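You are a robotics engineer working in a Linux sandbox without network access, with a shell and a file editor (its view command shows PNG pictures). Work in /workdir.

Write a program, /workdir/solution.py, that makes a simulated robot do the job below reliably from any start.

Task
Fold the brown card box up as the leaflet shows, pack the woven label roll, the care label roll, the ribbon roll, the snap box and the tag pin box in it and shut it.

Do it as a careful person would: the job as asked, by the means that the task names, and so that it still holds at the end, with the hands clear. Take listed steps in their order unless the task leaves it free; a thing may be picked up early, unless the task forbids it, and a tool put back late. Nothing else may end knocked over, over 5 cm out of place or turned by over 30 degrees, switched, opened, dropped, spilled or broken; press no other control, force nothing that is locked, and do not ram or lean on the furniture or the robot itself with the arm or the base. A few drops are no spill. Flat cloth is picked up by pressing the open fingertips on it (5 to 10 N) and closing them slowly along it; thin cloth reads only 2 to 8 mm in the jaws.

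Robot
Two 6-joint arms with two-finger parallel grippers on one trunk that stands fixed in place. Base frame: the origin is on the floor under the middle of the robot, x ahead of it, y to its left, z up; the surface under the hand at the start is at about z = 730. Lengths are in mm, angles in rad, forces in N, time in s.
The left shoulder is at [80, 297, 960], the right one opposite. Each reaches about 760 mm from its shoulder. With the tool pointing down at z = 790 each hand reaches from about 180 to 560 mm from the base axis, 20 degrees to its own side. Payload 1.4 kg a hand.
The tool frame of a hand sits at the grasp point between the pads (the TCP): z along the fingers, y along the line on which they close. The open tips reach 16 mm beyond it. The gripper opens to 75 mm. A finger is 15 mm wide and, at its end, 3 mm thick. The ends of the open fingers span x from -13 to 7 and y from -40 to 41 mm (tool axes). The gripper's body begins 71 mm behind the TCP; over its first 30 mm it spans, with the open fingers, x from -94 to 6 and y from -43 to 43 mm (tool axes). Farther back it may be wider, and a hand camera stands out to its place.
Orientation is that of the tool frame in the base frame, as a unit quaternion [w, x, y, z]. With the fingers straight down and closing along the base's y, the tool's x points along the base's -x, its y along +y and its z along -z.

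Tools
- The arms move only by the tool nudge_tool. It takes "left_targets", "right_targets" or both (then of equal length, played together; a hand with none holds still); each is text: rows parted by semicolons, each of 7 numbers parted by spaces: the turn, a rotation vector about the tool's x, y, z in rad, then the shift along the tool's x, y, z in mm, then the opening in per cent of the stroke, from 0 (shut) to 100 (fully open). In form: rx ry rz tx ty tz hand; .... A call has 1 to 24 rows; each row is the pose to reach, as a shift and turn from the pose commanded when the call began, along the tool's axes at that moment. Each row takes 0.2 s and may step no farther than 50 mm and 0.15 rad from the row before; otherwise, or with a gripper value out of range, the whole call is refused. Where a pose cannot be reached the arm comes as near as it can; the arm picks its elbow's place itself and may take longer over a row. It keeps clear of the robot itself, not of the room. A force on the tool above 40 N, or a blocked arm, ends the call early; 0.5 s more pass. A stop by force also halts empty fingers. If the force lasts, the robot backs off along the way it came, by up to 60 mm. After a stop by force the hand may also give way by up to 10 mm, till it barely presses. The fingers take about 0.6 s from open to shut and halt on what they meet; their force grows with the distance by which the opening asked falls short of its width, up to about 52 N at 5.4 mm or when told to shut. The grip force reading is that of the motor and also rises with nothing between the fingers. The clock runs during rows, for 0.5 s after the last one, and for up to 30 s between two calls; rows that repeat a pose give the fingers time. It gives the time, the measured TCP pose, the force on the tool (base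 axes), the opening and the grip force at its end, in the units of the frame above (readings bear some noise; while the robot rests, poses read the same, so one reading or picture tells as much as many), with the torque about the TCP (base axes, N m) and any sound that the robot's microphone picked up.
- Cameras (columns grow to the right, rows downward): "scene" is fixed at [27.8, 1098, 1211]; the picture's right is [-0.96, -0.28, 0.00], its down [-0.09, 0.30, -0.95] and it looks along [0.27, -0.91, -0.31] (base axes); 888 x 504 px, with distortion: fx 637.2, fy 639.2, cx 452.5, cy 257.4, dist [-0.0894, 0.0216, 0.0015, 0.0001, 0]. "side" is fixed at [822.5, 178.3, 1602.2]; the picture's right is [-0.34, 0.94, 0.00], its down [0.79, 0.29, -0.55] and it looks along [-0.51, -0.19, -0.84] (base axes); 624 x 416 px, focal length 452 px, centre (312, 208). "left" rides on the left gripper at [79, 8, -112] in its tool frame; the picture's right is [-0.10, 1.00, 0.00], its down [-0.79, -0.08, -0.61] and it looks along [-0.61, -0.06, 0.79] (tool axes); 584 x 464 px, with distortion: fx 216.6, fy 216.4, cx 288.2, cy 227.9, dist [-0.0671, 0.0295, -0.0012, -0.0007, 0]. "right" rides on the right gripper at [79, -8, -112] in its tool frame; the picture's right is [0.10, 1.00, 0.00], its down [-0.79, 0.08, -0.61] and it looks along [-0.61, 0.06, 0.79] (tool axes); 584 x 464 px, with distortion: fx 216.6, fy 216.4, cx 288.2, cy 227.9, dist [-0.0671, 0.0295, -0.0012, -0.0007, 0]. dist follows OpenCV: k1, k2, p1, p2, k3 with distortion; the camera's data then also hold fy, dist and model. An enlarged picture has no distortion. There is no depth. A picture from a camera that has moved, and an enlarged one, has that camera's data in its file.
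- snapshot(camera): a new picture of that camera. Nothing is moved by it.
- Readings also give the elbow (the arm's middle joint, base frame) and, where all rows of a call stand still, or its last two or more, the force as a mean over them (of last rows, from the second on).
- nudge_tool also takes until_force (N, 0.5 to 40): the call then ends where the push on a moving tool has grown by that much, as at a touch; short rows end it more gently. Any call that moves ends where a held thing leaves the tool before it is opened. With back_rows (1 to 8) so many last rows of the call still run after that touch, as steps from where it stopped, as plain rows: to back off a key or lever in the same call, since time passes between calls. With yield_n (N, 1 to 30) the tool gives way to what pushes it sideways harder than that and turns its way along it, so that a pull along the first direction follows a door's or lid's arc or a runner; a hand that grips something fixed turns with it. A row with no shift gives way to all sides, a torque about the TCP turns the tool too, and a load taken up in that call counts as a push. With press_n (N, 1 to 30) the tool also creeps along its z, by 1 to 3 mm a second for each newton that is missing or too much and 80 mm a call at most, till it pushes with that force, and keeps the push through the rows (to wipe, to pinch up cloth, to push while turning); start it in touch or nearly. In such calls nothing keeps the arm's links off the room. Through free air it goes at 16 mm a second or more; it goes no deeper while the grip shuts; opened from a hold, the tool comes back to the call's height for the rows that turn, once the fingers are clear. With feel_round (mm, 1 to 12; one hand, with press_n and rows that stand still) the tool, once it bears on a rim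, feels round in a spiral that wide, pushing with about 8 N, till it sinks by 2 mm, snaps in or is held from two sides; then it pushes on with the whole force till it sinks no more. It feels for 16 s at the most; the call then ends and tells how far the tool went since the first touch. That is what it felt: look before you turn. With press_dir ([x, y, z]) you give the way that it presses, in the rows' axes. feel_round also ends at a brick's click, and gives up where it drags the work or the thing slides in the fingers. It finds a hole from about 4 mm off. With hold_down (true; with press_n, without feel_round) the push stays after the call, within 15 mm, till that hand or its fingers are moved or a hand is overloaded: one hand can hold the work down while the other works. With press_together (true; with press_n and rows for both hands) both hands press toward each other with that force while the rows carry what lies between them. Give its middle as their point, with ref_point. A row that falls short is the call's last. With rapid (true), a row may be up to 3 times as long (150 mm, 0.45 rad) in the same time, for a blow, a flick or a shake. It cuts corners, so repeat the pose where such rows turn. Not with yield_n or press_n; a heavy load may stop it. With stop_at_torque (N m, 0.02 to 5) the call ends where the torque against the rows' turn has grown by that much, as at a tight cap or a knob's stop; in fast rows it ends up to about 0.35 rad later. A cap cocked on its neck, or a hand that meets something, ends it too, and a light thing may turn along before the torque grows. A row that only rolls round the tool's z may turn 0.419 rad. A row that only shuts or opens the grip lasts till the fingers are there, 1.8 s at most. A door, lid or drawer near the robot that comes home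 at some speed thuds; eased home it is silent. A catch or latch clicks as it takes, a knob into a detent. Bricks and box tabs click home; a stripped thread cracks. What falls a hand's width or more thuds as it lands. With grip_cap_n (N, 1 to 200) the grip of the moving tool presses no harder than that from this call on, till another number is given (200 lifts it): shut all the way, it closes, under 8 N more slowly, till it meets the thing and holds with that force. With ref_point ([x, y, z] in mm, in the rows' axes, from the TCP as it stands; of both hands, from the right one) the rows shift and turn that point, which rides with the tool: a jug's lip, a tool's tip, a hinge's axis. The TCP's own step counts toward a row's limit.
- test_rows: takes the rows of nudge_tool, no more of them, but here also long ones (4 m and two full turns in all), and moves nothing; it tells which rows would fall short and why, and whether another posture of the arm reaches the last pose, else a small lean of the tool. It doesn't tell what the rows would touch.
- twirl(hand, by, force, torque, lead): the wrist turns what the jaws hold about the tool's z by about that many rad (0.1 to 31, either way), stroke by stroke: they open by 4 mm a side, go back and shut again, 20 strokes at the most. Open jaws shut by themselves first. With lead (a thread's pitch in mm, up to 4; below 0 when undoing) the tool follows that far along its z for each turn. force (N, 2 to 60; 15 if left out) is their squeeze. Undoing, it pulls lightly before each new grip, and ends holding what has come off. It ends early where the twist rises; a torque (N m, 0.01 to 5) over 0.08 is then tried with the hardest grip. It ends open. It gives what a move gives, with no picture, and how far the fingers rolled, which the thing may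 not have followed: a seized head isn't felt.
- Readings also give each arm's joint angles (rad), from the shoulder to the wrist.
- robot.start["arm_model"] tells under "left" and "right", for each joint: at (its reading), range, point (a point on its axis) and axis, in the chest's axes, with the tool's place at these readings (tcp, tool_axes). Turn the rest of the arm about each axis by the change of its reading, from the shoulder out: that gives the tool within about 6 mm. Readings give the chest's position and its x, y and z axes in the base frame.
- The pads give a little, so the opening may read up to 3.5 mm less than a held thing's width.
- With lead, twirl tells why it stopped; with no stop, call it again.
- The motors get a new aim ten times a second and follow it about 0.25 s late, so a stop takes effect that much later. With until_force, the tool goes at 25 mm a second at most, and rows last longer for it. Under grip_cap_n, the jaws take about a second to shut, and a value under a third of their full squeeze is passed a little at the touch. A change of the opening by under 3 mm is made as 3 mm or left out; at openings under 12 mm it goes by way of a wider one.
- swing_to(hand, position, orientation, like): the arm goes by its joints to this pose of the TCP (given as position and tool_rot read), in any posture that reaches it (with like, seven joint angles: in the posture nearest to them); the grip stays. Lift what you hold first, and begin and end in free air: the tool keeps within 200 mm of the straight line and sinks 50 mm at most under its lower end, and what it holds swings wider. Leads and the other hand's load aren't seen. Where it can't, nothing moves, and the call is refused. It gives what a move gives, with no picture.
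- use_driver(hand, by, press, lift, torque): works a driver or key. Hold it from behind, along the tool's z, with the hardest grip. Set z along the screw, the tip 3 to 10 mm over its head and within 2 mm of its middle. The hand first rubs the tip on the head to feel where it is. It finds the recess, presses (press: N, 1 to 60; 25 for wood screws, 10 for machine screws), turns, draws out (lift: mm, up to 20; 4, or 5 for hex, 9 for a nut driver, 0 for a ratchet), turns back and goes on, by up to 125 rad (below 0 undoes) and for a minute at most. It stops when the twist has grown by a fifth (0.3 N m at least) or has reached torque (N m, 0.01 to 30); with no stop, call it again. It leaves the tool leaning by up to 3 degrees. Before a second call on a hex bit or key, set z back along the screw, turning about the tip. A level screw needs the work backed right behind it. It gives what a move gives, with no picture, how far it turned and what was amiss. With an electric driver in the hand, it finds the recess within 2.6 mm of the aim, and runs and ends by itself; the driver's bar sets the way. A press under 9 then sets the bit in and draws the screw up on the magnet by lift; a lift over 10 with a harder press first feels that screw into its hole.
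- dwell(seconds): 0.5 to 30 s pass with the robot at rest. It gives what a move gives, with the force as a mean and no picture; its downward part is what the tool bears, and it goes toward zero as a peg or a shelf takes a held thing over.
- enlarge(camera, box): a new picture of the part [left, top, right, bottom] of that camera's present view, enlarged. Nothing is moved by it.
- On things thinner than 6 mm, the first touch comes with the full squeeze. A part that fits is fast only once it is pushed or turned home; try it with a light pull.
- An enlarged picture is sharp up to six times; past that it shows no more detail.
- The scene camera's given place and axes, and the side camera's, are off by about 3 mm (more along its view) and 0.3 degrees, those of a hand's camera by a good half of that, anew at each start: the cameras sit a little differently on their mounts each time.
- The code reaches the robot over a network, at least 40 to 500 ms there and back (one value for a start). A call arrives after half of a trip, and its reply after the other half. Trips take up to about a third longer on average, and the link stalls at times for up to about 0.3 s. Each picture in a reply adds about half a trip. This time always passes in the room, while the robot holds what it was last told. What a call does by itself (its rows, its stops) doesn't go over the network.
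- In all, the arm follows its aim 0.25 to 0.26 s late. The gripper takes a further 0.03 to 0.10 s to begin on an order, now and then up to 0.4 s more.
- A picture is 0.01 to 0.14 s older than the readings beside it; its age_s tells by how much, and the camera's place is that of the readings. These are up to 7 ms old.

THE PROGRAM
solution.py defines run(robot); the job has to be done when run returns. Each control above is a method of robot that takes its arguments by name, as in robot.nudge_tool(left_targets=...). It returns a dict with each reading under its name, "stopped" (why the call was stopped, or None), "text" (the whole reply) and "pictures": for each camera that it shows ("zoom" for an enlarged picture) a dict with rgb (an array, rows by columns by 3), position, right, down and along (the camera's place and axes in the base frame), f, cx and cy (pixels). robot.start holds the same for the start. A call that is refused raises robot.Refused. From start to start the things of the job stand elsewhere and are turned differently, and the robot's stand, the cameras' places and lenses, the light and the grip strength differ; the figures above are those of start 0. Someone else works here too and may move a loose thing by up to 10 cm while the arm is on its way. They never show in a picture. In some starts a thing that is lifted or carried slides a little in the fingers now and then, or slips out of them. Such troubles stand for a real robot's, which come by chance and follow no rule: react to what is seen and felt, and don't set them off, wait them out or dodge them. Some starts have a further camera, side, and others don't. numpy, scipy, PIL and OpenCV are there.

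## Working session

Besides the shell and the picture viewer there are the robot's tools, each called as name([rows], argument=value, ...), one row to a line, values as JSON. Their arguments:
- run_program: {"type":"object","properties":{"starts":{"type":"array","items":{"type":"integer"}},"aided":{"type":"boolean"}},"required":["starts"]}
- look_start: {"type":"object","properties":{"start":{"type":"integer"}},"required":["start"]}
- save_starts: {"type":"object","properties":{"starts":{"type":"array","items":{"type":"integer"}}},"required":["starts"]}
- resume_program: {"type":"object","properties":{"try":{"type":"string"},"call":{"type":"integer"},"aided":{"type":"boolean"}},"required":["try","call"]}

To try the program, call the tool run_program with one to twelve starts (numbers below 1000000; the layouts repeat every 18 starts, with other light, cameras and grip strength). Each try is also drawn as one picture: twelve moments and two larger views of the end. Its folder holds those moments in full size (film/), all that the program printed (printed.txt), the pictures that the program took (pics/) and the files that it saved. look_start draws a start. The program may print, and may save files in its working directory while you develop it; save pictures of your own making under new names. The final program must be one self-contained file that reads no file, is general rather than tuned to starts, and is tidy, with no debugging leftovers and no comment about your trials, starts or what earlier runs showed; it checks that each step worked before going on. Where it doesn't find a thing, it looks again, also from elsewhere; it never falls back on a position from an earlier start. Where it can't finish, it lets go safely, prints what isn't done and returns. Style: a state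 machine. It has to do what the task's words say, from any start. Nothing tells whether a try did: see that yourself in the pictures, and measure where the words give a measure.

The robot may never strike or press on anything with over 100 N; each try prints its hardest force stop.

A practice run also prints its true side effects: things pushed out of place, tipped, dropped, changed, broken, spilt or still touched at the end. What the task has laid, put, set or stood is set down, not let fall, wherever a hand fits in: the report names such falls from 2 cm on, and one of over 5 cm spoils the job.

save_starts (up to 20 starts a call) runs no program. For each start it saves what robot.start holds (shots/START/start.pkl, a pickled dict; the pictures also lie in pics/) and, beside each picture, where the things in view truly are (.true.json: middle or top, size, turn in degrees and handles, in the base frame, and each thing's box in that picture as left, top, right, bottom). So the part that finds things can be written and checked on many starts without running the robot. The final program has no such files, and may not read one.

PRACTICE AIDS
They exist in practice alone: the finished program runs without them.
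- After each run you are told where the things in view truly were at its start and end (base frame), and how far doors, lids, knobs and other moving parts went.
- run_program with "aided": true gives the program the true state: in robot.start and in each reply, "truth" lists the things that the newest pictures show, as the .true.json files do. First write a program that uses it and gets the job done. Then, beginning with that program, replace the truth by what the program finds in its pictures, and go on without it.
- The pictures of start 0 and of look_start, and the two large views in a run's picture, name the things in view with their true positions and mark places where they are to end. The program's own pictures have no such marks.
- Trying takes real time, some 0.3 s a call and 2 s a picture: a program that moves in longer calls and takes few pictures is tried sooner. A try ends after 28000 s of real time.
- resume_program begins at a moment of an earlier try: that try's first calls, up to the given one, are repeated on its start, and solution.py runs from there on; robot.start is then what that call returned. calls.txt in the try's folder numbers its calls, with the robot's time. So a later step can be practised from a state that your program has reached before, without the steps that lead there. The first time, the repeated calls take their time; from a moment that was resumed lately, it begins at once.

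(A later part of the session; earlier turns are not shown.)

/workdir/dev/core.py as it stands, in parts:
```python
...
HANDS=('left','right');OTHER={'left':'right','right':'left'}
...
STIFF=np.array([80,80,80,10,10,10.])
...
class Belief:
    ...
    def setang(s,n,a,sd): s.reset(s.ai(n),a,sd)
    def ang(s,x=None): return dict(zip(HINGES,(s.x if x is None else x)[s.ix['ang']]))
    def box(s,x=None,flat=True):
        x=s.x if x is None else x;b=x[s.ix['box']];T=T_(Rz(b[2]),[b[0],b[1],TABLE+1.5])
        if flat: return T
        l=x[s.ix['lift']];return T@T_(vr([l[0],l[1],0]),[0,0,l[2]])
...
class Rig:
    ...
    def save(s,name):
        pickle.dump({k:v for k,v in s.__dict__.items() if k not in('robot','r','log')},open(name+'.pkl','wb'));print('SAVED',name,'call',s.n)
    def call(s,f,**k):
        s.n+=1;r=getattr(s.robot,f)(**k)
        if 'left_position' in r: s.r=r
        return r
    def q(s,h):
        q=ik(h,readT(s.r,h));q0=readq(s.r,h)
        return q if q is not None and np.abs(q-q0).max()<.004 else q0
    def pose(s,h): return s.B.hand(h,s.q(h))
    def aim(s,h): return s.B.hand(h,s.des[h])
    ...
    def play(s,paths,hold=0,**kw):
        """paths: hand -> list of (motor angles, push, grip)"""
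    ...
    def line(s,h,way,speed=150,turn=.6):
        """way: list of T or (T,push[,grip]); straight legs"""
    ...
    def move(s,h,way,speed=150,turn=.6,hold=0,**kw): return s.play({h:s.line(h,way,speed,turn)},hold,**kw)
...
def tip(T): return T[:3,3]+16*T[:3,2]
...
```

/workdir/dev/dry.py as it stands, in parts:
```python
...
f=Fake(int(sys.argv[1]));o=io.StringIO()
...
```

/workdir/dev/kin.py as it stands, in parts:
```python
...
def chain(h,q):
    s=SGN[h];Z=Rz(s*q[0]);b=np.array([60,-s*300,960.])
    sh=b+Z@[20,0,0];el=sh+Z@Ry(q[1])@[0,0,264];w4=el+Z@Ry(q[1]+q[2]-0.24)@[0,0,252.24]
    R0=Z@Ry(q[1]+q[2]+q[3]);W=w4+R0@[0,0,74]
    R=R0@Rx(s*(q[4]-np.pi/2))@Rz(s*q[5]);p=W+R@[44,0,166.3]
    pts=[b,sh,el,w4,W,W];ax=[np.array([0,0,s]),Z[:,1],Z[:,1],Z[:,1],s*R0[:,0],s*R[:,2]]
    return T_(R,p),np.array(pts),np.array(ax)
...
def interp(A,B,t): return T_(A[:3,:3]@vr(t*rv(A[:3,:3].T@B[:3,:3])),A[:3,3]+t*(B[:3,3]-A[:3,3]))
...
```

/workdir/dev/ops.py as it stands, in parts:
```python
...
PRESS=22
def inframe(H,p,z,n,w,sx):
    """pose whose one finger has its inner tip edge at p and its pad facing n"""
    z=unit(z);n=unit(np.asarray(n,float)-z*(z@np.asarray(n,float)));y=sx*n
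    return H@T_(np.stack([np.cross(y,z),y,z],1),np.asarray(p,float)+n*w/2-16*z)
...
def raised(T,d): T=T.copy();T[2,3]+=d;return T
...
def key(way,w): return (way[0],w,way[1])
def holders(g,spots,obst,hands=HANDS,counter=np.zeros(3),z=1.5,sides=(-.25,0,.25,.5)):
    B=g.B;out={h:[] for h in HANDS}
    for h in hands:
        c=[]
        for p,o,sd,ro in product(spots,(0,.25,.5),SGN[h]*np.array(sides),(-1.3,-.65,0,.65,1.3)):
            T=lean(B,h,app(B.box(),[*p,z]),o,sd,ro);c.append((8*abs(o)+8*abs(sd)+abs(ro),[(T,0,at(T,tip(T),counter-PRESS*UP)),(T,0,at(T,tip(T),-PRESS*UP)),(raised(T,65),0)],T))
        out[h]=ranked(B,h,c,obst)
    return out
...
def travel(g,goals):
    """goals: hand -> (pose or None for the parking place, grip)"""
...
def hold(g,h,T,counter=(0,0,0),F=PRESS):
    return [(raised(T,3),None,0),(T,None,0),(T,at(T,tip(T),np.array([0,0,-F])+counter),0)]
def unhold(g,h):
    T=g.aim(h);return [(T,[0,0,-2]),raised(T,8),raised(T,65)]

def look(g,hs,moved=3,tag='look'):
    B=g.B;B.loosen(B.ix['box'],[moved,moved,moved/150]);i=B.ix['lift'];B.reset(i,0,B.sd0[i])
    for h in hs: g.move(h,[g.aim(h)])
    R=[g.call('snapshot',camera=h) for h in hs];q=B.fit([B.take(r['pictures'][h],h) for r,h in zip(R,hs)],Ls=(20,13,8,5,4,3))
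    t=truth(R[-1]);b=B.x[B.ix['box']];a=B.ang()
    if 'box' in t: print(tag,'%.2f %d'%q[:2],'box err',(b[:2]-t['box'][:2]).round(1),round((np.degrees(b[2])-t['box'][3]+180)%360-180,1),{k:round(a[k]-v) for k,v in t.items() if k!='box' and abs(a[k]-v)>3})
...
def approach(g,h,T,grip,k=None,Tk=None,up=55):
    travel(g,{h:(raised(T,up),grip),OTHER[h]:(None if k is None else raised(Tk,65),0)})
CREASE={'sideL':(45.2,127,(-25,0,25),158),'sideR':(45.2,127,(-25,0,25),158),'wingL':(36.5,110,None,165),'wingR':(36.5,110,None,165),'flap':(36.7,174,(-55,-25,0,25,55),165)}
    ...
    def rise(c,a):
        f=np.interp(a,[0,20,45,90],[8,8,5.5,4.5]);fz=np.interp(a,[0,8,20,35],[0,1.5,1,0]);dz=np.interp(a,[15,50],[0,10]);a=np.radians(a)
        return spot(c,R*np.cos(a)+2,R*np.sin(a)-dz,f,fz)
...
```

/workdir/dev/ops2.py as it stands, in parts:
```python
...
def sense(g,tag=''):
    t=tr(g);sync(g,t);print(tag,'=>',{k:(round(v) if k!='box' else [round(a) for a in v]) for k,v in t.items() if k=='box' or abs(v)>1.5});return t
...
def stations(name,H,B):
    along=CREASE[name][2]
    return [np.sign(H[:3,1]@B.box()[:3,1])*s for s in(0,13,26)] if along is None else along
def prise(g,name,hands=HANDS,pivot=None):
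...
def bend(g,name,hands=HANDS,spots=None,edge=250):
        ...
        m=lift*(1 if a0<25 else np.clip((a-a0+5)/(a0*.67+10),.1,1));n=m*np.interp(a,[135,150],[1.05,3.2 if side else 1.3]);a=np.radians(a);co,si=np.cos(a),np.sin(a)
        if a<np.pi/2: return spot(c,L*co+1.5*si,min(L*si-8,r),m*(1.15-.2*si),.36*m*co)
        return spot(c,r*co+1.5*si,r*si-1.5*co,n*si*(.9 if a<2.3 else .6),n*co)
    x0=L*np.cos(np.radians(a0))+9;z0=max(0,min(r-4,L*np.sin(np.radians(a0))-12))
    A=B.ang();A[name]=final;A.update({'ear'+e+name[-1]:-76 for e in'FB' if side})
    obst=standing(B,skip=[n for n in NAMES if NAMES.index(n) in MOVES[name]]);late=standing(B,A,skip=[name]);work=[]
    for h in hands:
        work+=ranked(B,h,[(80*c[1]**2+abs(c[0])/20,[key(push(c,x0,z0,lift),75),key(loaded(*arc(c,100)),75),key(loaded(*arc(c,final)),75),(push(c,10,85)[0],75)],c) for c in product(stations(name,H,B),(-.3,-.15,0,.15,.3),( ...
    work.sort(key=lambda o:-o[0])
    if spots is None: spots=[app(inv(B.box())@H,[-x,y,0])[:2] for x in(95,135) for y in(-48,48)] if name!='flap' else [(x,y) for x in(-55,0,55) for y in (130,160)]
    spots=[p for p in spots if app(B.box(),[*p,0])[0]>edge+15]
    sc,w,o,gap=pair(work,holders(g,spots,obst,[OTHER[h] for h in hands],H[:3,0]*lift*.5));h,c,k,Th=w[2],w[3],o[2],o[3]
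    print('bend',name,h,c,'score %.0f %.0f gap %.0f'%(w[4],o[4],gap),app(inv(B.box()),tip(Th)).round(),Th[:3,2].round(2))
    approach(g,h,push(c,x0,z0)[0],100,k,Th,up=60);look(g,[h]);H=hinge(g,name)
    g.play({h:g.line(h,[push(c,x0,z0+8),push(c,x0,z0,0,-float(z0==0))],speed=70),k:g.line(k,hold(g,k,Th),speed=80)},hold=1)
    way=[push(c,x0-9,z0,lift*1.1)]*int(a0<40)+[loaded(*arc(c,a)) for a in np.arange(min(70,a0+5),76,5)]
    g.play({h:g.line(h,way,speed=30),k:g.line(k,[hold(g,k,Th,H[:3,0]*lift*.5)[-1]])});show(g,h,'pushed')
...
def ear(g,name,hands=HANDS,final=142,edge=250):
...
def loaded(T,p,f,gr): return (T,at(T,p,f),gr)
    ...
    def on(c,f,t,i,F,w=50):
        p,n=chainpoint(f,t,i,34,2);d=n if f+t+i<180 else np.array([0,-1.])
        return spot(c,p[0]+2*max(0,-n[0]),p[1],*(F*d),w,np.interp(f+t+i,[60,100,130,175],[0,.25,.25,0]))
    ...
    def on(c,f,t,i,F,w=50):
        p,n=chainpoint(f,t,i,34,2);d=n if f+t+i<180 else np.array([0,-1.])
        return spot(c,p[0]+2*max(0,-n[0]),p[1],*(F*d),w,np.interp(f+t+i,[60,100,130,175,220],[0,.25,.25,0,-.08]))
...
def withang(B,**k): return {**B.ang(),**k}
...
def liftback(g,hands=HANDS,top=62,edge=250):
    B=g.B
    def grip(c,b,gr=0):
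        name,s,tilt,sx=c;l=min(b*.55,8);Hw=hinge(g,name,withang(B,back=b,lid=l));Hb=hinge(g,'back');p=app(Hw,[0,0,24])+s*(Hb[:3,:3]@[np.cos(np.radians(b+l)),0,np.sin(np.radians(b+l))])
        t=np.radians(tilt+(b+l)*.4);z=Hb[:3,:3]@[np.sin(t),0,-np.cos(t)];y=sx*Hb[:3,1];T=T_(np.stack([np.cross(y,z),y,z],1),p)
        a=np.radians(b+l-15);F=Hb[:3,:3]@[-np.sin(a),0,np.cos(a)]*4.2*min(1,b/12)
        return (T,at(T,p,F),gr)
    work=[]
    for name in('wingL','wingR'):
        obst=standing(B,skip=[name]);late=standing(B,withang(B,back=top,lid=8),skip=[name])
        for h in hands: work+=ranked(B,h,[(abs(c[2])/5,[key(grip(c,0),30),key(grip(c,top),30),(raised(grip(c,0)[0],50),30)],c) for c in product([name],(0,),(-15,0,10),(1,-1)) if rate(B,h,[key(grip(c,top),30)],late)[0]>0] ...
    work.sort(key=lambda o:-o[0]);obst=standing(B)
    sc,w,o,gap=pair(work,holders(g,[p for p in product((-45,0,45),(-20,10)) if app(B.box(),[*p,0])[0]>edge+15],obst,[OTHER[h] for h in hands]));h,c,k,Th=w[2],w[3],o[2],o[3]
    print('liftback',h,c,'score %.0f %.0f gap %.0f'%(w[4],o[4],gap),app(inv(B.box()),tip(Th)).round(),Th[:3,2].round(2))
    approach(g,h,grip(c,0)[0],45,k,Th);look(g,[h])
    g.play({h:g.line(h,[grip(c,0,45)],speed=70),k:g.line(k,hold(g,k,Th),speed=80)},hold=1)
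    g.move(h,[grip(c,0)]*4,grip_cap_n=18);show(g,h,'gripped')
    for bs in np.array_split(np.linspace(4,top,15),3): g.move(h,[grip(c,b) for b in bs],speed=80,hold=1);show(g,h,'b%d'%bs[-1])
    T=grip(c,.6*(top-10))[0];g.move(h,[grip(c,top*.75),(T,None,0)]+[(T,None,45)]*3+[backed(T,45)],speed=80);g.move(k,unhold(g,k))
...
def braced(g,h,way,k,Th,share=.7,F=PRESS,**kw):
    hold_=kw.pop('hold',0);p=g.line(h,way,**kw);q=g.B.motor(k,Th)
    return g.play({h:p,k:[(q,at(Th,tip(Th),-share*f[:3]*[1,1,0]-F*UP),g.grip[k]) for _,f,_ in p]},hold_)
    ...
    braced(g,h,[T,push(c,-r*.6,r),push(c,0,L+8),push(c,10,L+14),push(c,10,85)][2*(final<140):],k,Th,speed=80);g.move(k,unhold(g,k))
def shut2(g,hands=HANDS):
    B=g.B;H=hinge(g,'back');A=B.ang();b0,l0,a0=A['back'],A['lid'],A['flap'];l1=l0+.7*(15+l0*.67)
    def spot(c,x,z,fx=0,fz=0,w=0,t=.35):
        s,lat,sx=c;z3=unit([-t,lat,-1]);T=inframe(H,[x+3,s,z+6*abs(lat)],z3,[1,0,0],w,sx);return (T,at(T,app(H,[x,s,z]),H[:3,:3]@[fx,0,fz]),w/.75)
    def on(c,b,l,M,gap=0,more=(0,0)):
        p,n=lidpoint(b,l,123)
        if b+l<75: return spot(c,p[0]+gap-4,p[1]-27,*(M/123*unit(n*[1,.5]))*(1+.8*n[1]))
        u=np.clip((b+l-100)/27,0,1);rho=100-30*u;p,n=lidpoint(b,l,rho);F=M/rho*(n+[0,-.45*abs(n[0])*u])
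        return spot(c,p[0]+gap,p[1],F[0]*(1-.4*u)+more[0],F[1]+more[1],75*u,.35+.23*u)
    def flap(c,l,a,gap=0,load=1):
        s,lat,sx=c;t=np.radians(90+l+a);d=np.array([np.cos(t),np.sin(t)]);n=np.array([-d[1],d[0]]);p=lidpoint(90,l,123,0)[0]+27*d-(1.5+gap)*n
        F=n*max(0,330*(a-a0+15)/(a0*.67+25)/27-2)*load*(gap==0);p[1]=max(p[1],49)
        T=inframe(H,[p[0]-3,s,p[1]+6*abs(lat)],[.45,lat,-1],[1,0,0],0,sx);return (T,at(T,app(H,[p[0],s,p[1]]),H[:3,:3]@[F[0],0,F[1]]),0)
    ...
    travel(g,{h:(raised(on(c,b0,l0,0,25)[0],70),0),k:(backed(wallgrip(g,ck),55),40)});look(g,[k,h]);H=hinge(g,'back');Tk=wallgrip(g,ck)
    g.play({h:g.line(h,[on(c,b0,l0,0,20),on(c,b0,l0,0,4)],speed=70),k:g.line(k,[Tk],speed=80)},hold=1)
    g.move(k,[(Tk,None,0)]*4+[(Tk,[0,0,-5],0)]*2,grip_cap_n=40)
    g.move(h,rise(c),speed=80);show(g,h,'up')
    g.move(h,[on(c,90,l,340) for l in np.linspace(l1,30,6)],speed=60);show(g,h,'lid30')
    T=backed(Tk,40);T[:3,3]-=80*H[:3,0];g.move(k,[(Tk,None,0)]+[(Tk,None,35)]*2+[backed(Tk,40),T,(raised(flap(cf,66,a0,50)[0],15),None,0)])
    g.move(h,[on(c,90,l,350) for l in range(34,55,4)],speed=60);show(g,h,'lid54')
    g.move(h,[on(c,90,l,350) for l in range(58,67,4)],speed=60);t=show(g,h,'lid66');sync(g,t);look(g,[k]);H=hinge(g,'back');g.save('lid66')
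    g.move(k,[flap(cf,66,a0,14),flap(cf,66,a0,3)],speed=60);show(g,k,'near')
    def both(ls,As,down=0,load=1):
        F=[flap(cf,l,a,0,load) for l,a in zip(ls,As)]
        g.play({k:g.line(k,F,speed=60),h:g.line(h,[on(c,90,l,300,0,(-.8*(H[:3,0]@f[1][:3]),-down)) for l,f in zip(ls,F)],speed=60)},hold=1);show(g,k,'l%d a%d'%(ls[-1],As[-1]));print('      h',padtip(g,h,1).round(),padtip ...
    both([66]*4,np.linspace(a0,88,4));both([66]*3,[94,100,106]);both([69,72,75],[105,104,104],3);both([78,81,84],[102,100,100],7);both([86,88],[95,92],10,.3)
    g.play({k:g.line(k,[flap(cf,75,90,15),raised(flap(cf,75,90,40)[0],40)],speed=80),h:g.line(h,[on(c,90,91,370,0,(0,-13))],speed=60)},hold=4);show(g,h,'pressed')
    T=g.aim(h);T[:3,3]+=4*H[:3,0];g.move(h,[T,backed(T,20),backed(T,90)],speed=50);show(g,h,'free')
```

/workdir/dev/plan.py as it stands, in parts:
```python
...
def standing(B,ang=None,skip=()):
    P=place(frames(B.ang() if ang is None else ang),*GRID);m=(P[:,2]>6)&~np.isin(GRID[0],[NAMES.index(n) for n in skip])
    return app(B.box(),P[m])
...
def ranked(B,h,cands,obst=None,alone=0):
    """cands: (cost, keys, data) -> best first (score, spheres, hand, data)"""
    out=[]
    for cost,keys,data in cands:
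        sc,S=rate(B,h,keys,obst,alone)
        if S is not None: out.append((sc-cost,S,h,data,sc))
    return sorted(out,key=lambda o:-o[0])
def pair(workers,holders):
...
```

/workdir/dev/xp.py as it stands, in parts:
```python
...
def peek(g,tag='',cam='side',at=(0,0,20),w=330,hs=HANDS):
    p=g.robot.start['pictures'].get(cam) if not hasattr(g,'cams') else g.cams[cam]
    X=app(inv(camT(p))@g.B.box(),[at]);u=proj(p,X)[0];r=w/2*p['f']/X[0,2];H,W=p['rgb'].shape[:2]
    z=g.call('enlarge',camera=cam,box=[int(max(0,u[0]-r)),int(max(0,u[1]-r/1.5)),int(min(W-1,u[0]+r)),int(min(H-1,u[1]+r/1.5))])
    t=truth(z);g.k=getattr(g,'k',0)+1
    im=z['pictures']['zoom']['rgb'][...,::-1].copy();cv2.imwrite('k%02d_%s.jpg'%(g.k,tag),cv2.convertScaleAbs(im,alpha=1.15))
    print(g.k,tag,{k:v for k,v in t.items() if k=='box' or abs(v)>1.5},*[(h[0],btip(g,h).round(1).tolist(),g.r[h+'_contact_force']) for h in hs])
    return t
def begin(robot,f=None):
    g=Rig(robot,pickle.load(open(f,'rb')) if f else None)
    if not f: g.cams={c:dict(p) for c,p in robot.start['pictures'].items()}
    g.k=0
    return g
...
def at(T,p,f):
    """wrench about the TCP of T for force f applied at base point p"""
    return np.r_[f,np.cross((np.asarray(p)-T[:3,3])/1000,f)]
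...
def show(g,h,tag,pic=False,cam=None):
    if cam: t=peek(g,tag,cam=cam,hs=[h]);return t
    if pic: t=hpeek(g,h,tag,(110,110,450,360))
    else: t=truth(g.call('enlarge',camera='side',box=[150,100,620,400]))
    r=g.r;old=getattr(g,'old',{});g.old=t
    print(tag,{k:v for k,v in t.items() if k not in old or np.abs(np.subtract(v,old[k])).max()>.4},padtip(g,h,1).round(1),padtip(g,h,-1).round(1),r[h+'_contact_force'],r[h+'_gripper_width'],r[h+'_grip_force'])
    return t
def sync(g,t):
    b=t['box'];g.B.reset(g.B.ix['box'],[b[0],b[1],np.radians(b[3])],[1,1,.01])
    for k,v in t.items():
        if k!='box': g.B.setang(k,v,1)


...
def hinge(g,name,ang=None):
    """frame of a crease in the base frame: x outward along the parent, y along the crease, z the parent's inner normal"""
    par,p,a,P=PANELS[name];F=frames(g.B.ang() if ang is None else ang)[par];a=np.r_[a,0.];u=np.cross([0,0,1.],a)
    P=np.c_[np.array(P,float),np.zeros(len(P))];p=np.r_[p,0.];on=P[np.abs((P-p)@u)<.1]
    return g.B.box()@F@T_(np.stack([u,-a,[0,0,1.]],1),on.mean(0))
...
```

```bash
cd /workdir
cat >> dev/ops2.py <<'E'
def stiffness(g,h,p):
    _,P,A=chain(h,g.q(h));J=np.cross(A,p-P).T;return np.linalg.inv(J/STIFF@J.T/1000)
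def swing(g,h,k,Th,H,path,angle,a0,final,step=20,extra=(0,0),most=6,tol=4,tag='',share=.7,F=PRESS):
    """path(a) -> pose, contact point, force, grip; the next target follows the angle that was reached"""
    x=np.array(extra,float);a=goal=a0
    def axes(a): a=np.radians(max(a,75));return H[:3,:3]@np.array([[-np.sin(a),np.cos(a)],[0,0],[np.cos(a),np.sin(a)]])
    def row(a): T,p,f,gr=path(a);return loaded(T,p,f+axes(a)@x,gr)
    for i in range(int((final-a0)/step)+7):
        new=min(final,max(a+step,goal-5));way=[row(v) for v in np.linspace(max(min(goal,new),a),new,4)[1:]];goal=new
        braced(g,h,way,k,Th,share,F,speed=60);T,p,f,gr=path(goal);m=app(g.pose(h)@inv(T),p);a=angle(app(inv(H),m))
        E=axes((a+goal)/2);e=E.T@(p-m);dx=np.linalg.solve(E.T@np.linalg.inv(stiffness(g,h,m))@E,e)
        show(g,h,'%s goal %d a %d e%s x%s'%(tag,goal,a,e.round(),x))
        if a>final-tol: break
        x=np.clip(x+dx*[1,.5*(a>35)],[-6,-2.5],[most,2.5])
    return a,x
def bend2(g,name,final,hands=HANDS,edge=250):
    B=g.B;H=hinge(g,name);L,length=CREASE[name][:2];M=190;r=L-11;a0=max(10,B.ang()[name]);w=75 if a0<40 else 50
    def spot(c,x,z,f=0,fz=0):
        s,lat,sx=c;return inframe(H,[x,s,z+6*abs(lat)],[-.12,lat,-1],[-1,0,0],w,-sx),app(H,[x,s,z]),H[:3,:3]@[-f,0,fz],w/.75
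    push=lambda *a:loaded(*spot(*a))
    def arc(c,a):
        m=M*(1 if a0<25 else np.clip((a-a0+15)/(a0*.67+25),.1,1));co,si=np.cos(np.radians(a)),np.sin(np.radians(a))
        if a<90: return spot(c,L*co+1.5*si,min(L*si-9,r),m/L*np.interp(a,[10,50,90],[1.25,1,.85]),.3*m/L*co)
        return spot(c,r*co+1.5*si,r*si-1.5*co,max(0,m/L*.85*np.sin(np.radians(a+8))),m/r*co)
    def angle(p): return np.degrees(np.arccos(min(1,(p[0]-1.2)/L)) if p[0]>1.2 else np.arctan2(max(p[2],1),p[0])+1.5/r)
    x0=max(0,L*np.cos(np.radians(a0)))+9;z0=max(0,min(r,L*np.sin(np.radians(a0))-12));flat=lambda c,p:push(c,np.clip(p,-r-2,-r+6),5,0,-20)
    obst=standing(B,skip=[name]);work=[]
    for h in hands:
        work+=ranked(B,h,[(80*c[1]**2+abs(c[0])/8,[key(push(c,x0,z0,7),w),key(loaded(*arc(c,100)),w),(push(c,10,85)[0],w)]+[key(flat(c,-r),w)]*(final>140),c) for c in product(stations(name,H,B),(-.3,-.15,0,.15,.3),(1,-1))],obst)
    work.sort(key=lambda o:-o[0])
    spots=[app(inv(B.box())@H,[-x,y,0])[:2] for x in(95,135) for y in(-48,48)] if name!='flap' else [(x,y) for x in(-30,0,30) for y in (125,140)]
    sc,wk,o,gap=pair(work,holders(g,[p for p in spots if app(B.box(),[*p,0])[0]>edge+15],obst,[OTHER[h] for h in hands],H[:3,0]*M/L*.7));h,c,k,Th=wk[2],wk[3],o[2],o[3]
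    print('bend',name,h,c,'score %.0f %.0f gap %.0f'%(wk[4],o[4],gap),app(inv(B.box()),tip(Th)).round(),Th[:3,2].round(2))
    approach(g,h,push(c,x0,z0)[0],w/.75,k,Th,up=60);look(g,[h]);H=hinge(g,name)
    g.play({h:g.line(h,[push(c,x0,z0+8),push(c,x0,z0,0,-float(z0==0))],speed=70),k:g.line(k,hold(g,k,Th),speed=80)},hold=1)
    if a0<25: braced(g,h,[push(c,x0-9,z0,M/L*1.25)]+[loaded(*arc(c,a)) for a in(15,20,25,30)],k,Th,speed=30)
    a,x=swing(g,h,k,Th,H,lambda a:arc(c,a),angle,max(a0,25),min(final,145),tol=8 if final>140 else 4)
    if final>140: braced(g,h,[loaded(*arc(c,152)),flat(c,-r)],k,Th,speed=30,hold=5);show(g,h,'flat');back=[push(c,-r,6),push(c,-r*.6,r)]
    else: braced(g,h,[(g.aim(h),g.push[h])],k,Th,hold=3);back=[]
    braced(g,h,back+[push(c,0,r if final<140 else L+8),push(c,30,L+5),push(c,30,85)],k,Th,speed=80);g.move(k,unhold(g,k))
E
python3 - <<'E'
s=open('/workdir/dev/ops2.py').read()
s=s.replace("t=np.radians(tilt+(b+l)*.4)","t=np.radians(tilt+(b+l)*.36)").replace("l=min(b*.55,8);Hw","l=min(b*.55,4);Hw")
s=s.replace("sc,w,o,gap=pair(work,holders(g,[p for p in product((-45,0,45),(-20,10))","sc,w,o,gap=pair(work,holders(g,[p for p in product((-55,-30,0,30,55),(-25,5))")
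i=s.index('def shut2');j=s.index('def stiffness');b=s[i:j]
b=b[:b.index("    work.sort")]+'''    work.sort(key=lambda o:-o[0]);late=np.concatenate([standing(B,withang(B,back=91,lid=l),skip=['front','top','inner']) for l in (30,50)])
    def presser(f,z=46.5): s,lat,sx=f;return inframe(H,[-129.5,s,z+6*abs(lat)],[.55,lat,-1],[1,0,0],0,sx)
    hs={k:ranked(B,k,[(80*f[1]**2+abs(f[0])/20,[(T,0,at(T,tip(T),5*H[:3,0]-20*UP)),key(flap(f,66,a0,14),0),key(flap(f,66,106),0),key(flap(f,75,104),0)],f) for f in product((-40,-20,0,20,40),(-.3,0,.3),(1,-1)) for T in[presser(f)]],late) for k in HANDS}
    sc,w,o,gap=pair(work,hs);h,c,k,cf=w[2],w[3],o[2],o[3]
    print('shutlid',h,c,cf,'score %.0f %.0f gap %.0f'%(w[4],o[4],gap))
    travel(g,{h:(raised(on(c,b0,l0,0,25)[0],70),0),k:(presser(cf,100),0)});look(g,[k,h]);H=hinge(g,'back');Tk=presser(cf)
    g.play({h:g.line(h,[on(c,b0,l0,0,20),on(c,b0,l0,0,4)],speed=70),k:g.line(k,hold(g,k,Tk,F=20),speed=60)},hold=1);show(g,k,'pressing')
    braced(g,h,rise(c),k,Tk,1.8,20,speed=80);show(g,h,'up')
    braced(g,h,[on(c,90,l,340) for l in np.linspace(l1,30,6)],k,Tk,1.2,20,speed=60);show(g,h,'lid30')
    braced(g,h,[on(c,90,l,350) for l in range(34,51,4)],k,Tk,1,15,speed=60);show(g,h,'lid50')
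    g.move(k,[(Tk,[0,0,-2]),presser(cf,54),flap(cf,66,a0,30)],speed=80)
    g.move(h,[on(c,90,l,350) for l in range(54,67,4)],speed=60);t=show(g,h,'lid66');sync(g,t);look(g,[k]);H=hinge(g,'back');g.c=(h,c,k,cf);g.save('lid66')
'''+b[b.index("    g.move(k,[flap(cf,66,a0,14)"):].replace("330*(a-a0","330*(a-a0")
b=b.replace("max(0,330*(a-a0+15)/(a0*.67+25)/27-2)","max(0,220*(a-a0+15)/(a0*.67+25)/27-1)")
open('/workdir/dev/ops2.py','w').write(s[:i]+b+s[j:])
E
cat > solution.py <<'E'
import sys;sys.path.insert(0,'/workdir/dev')
from ops2 import *
def run(robot):
    g=begin(robot,'/workdir/runs/058_start4/wings.pkl')
    bend2(g,'wingR',170);g.B.setang('wingR',97,5);sense(g);g.save('wings');prise(g,'flap');sense(g);bend2(g,'flap',103);g.B.setang('flap',57,5);sense(g);g.save('flap')
    ear(g,'earBL',final=160);g.B.setang('earBL',93,3);ear(g,'earBR',final=160);g.B.setang('earBR',93,3);sense(g);g.save('ears')
    liftback(g,top=84);g.B.setang('back',44,5);g.B.setang('lid',0,3);sense(g);g.save('lifted')
    shut2(g)
    travel(g,{h:(None,0) for h in HANDS});g.call('dwell',seconds=10);sense(g);peek(g,'lid');g.save('shut')
    print(' '*2500)
E
python3 dev/dry.py 4
```

```text
bend wingR right (np.float64(26.0), -0.15, -1) score 25 18 gap 40 [-42. 125.   2.] [ 0.1 -0.5 -0.9]
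prise flap right (0, 0, -1) score 25
bend flap right (25, 0, -1) score 25 25 gap 21 [ 30. 125.   2.] [ 0.1 -0.5 -0.9]
earBL right [-0.8 -0.3 -0.5] [ 0.3  0.4 -0.8] 0 0.57 score 4 25 25 gap 21 [40.  0.  2.] [ 0.1 -0.5 -0.9]
earBR right [-0.8  0.5  0.3] [-0.1  0.4 -0.9] 0 0.42 score 10 25 24 gap 32 [-40.  -0.   2.] [ 0.2 -0.1 -1. ]
liftback right ('wingR', 0, -15, -1) score 25 -16 gap 24 [-55. -25.   2.] [-0.3 -0.4 -0.9]
shutlid right (0, 0.3, -1) (40, 0, -1) score 25 -9 gap 83
dry ok
```

```bash
cd /workdir; ls; wc -l dev/*.py solution.py; cat solution.py
```

```text
dev
mont.py
pics
runs
shots
solution.py
start0
v
   16 dev/caps_fit.py
  209 dev/core.py
   48 dev/dry.py
   25 dev/fric_fit.py
   44 dev/kin.py
  177 dev/ops.py
  449 dev/ops2.py
   56 dev/plan.py
   40 dev/scan.py
   40 dev/selfcoll_fit.py
   17 dev/top.py
  157 dev/vis.py
   93 dev/xp.py
   10 solution.py
 1381 total
import sys;sys.path.insert(0,'/workdir/dev')
from ops2 import *
def run(robot):
    g=begin(robot,'/workdir/runs/058_start4/wings.pkl')
    bend2(g,'wingR',170);g.B.setang('wingR',97,5);sense(g);g.save('wings');prise(g,'flap');sense(g);bend2(g,'flap',103);g.B.setang('flap',57,5);sense(g);g.save('flap')
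    ear(g,'earBL',final=160);g.B.setang('earBL',93,3);ear(g,'earBR',final=160);g.B.setang('earBR',93,3);sense(g);g.save('ears')
    liftback(g,top=84);g.B.setang('back',44,5);g.B.setang('lid',0,3);sense(g);g.save('lifted')
    shut2(g)
    travel(g,{h:(None,0) for h in HANDS});g.call('dwell',seconds=10);sense(g);peek(g,'lid');g.save('shut')
    print(' '*2500)
```

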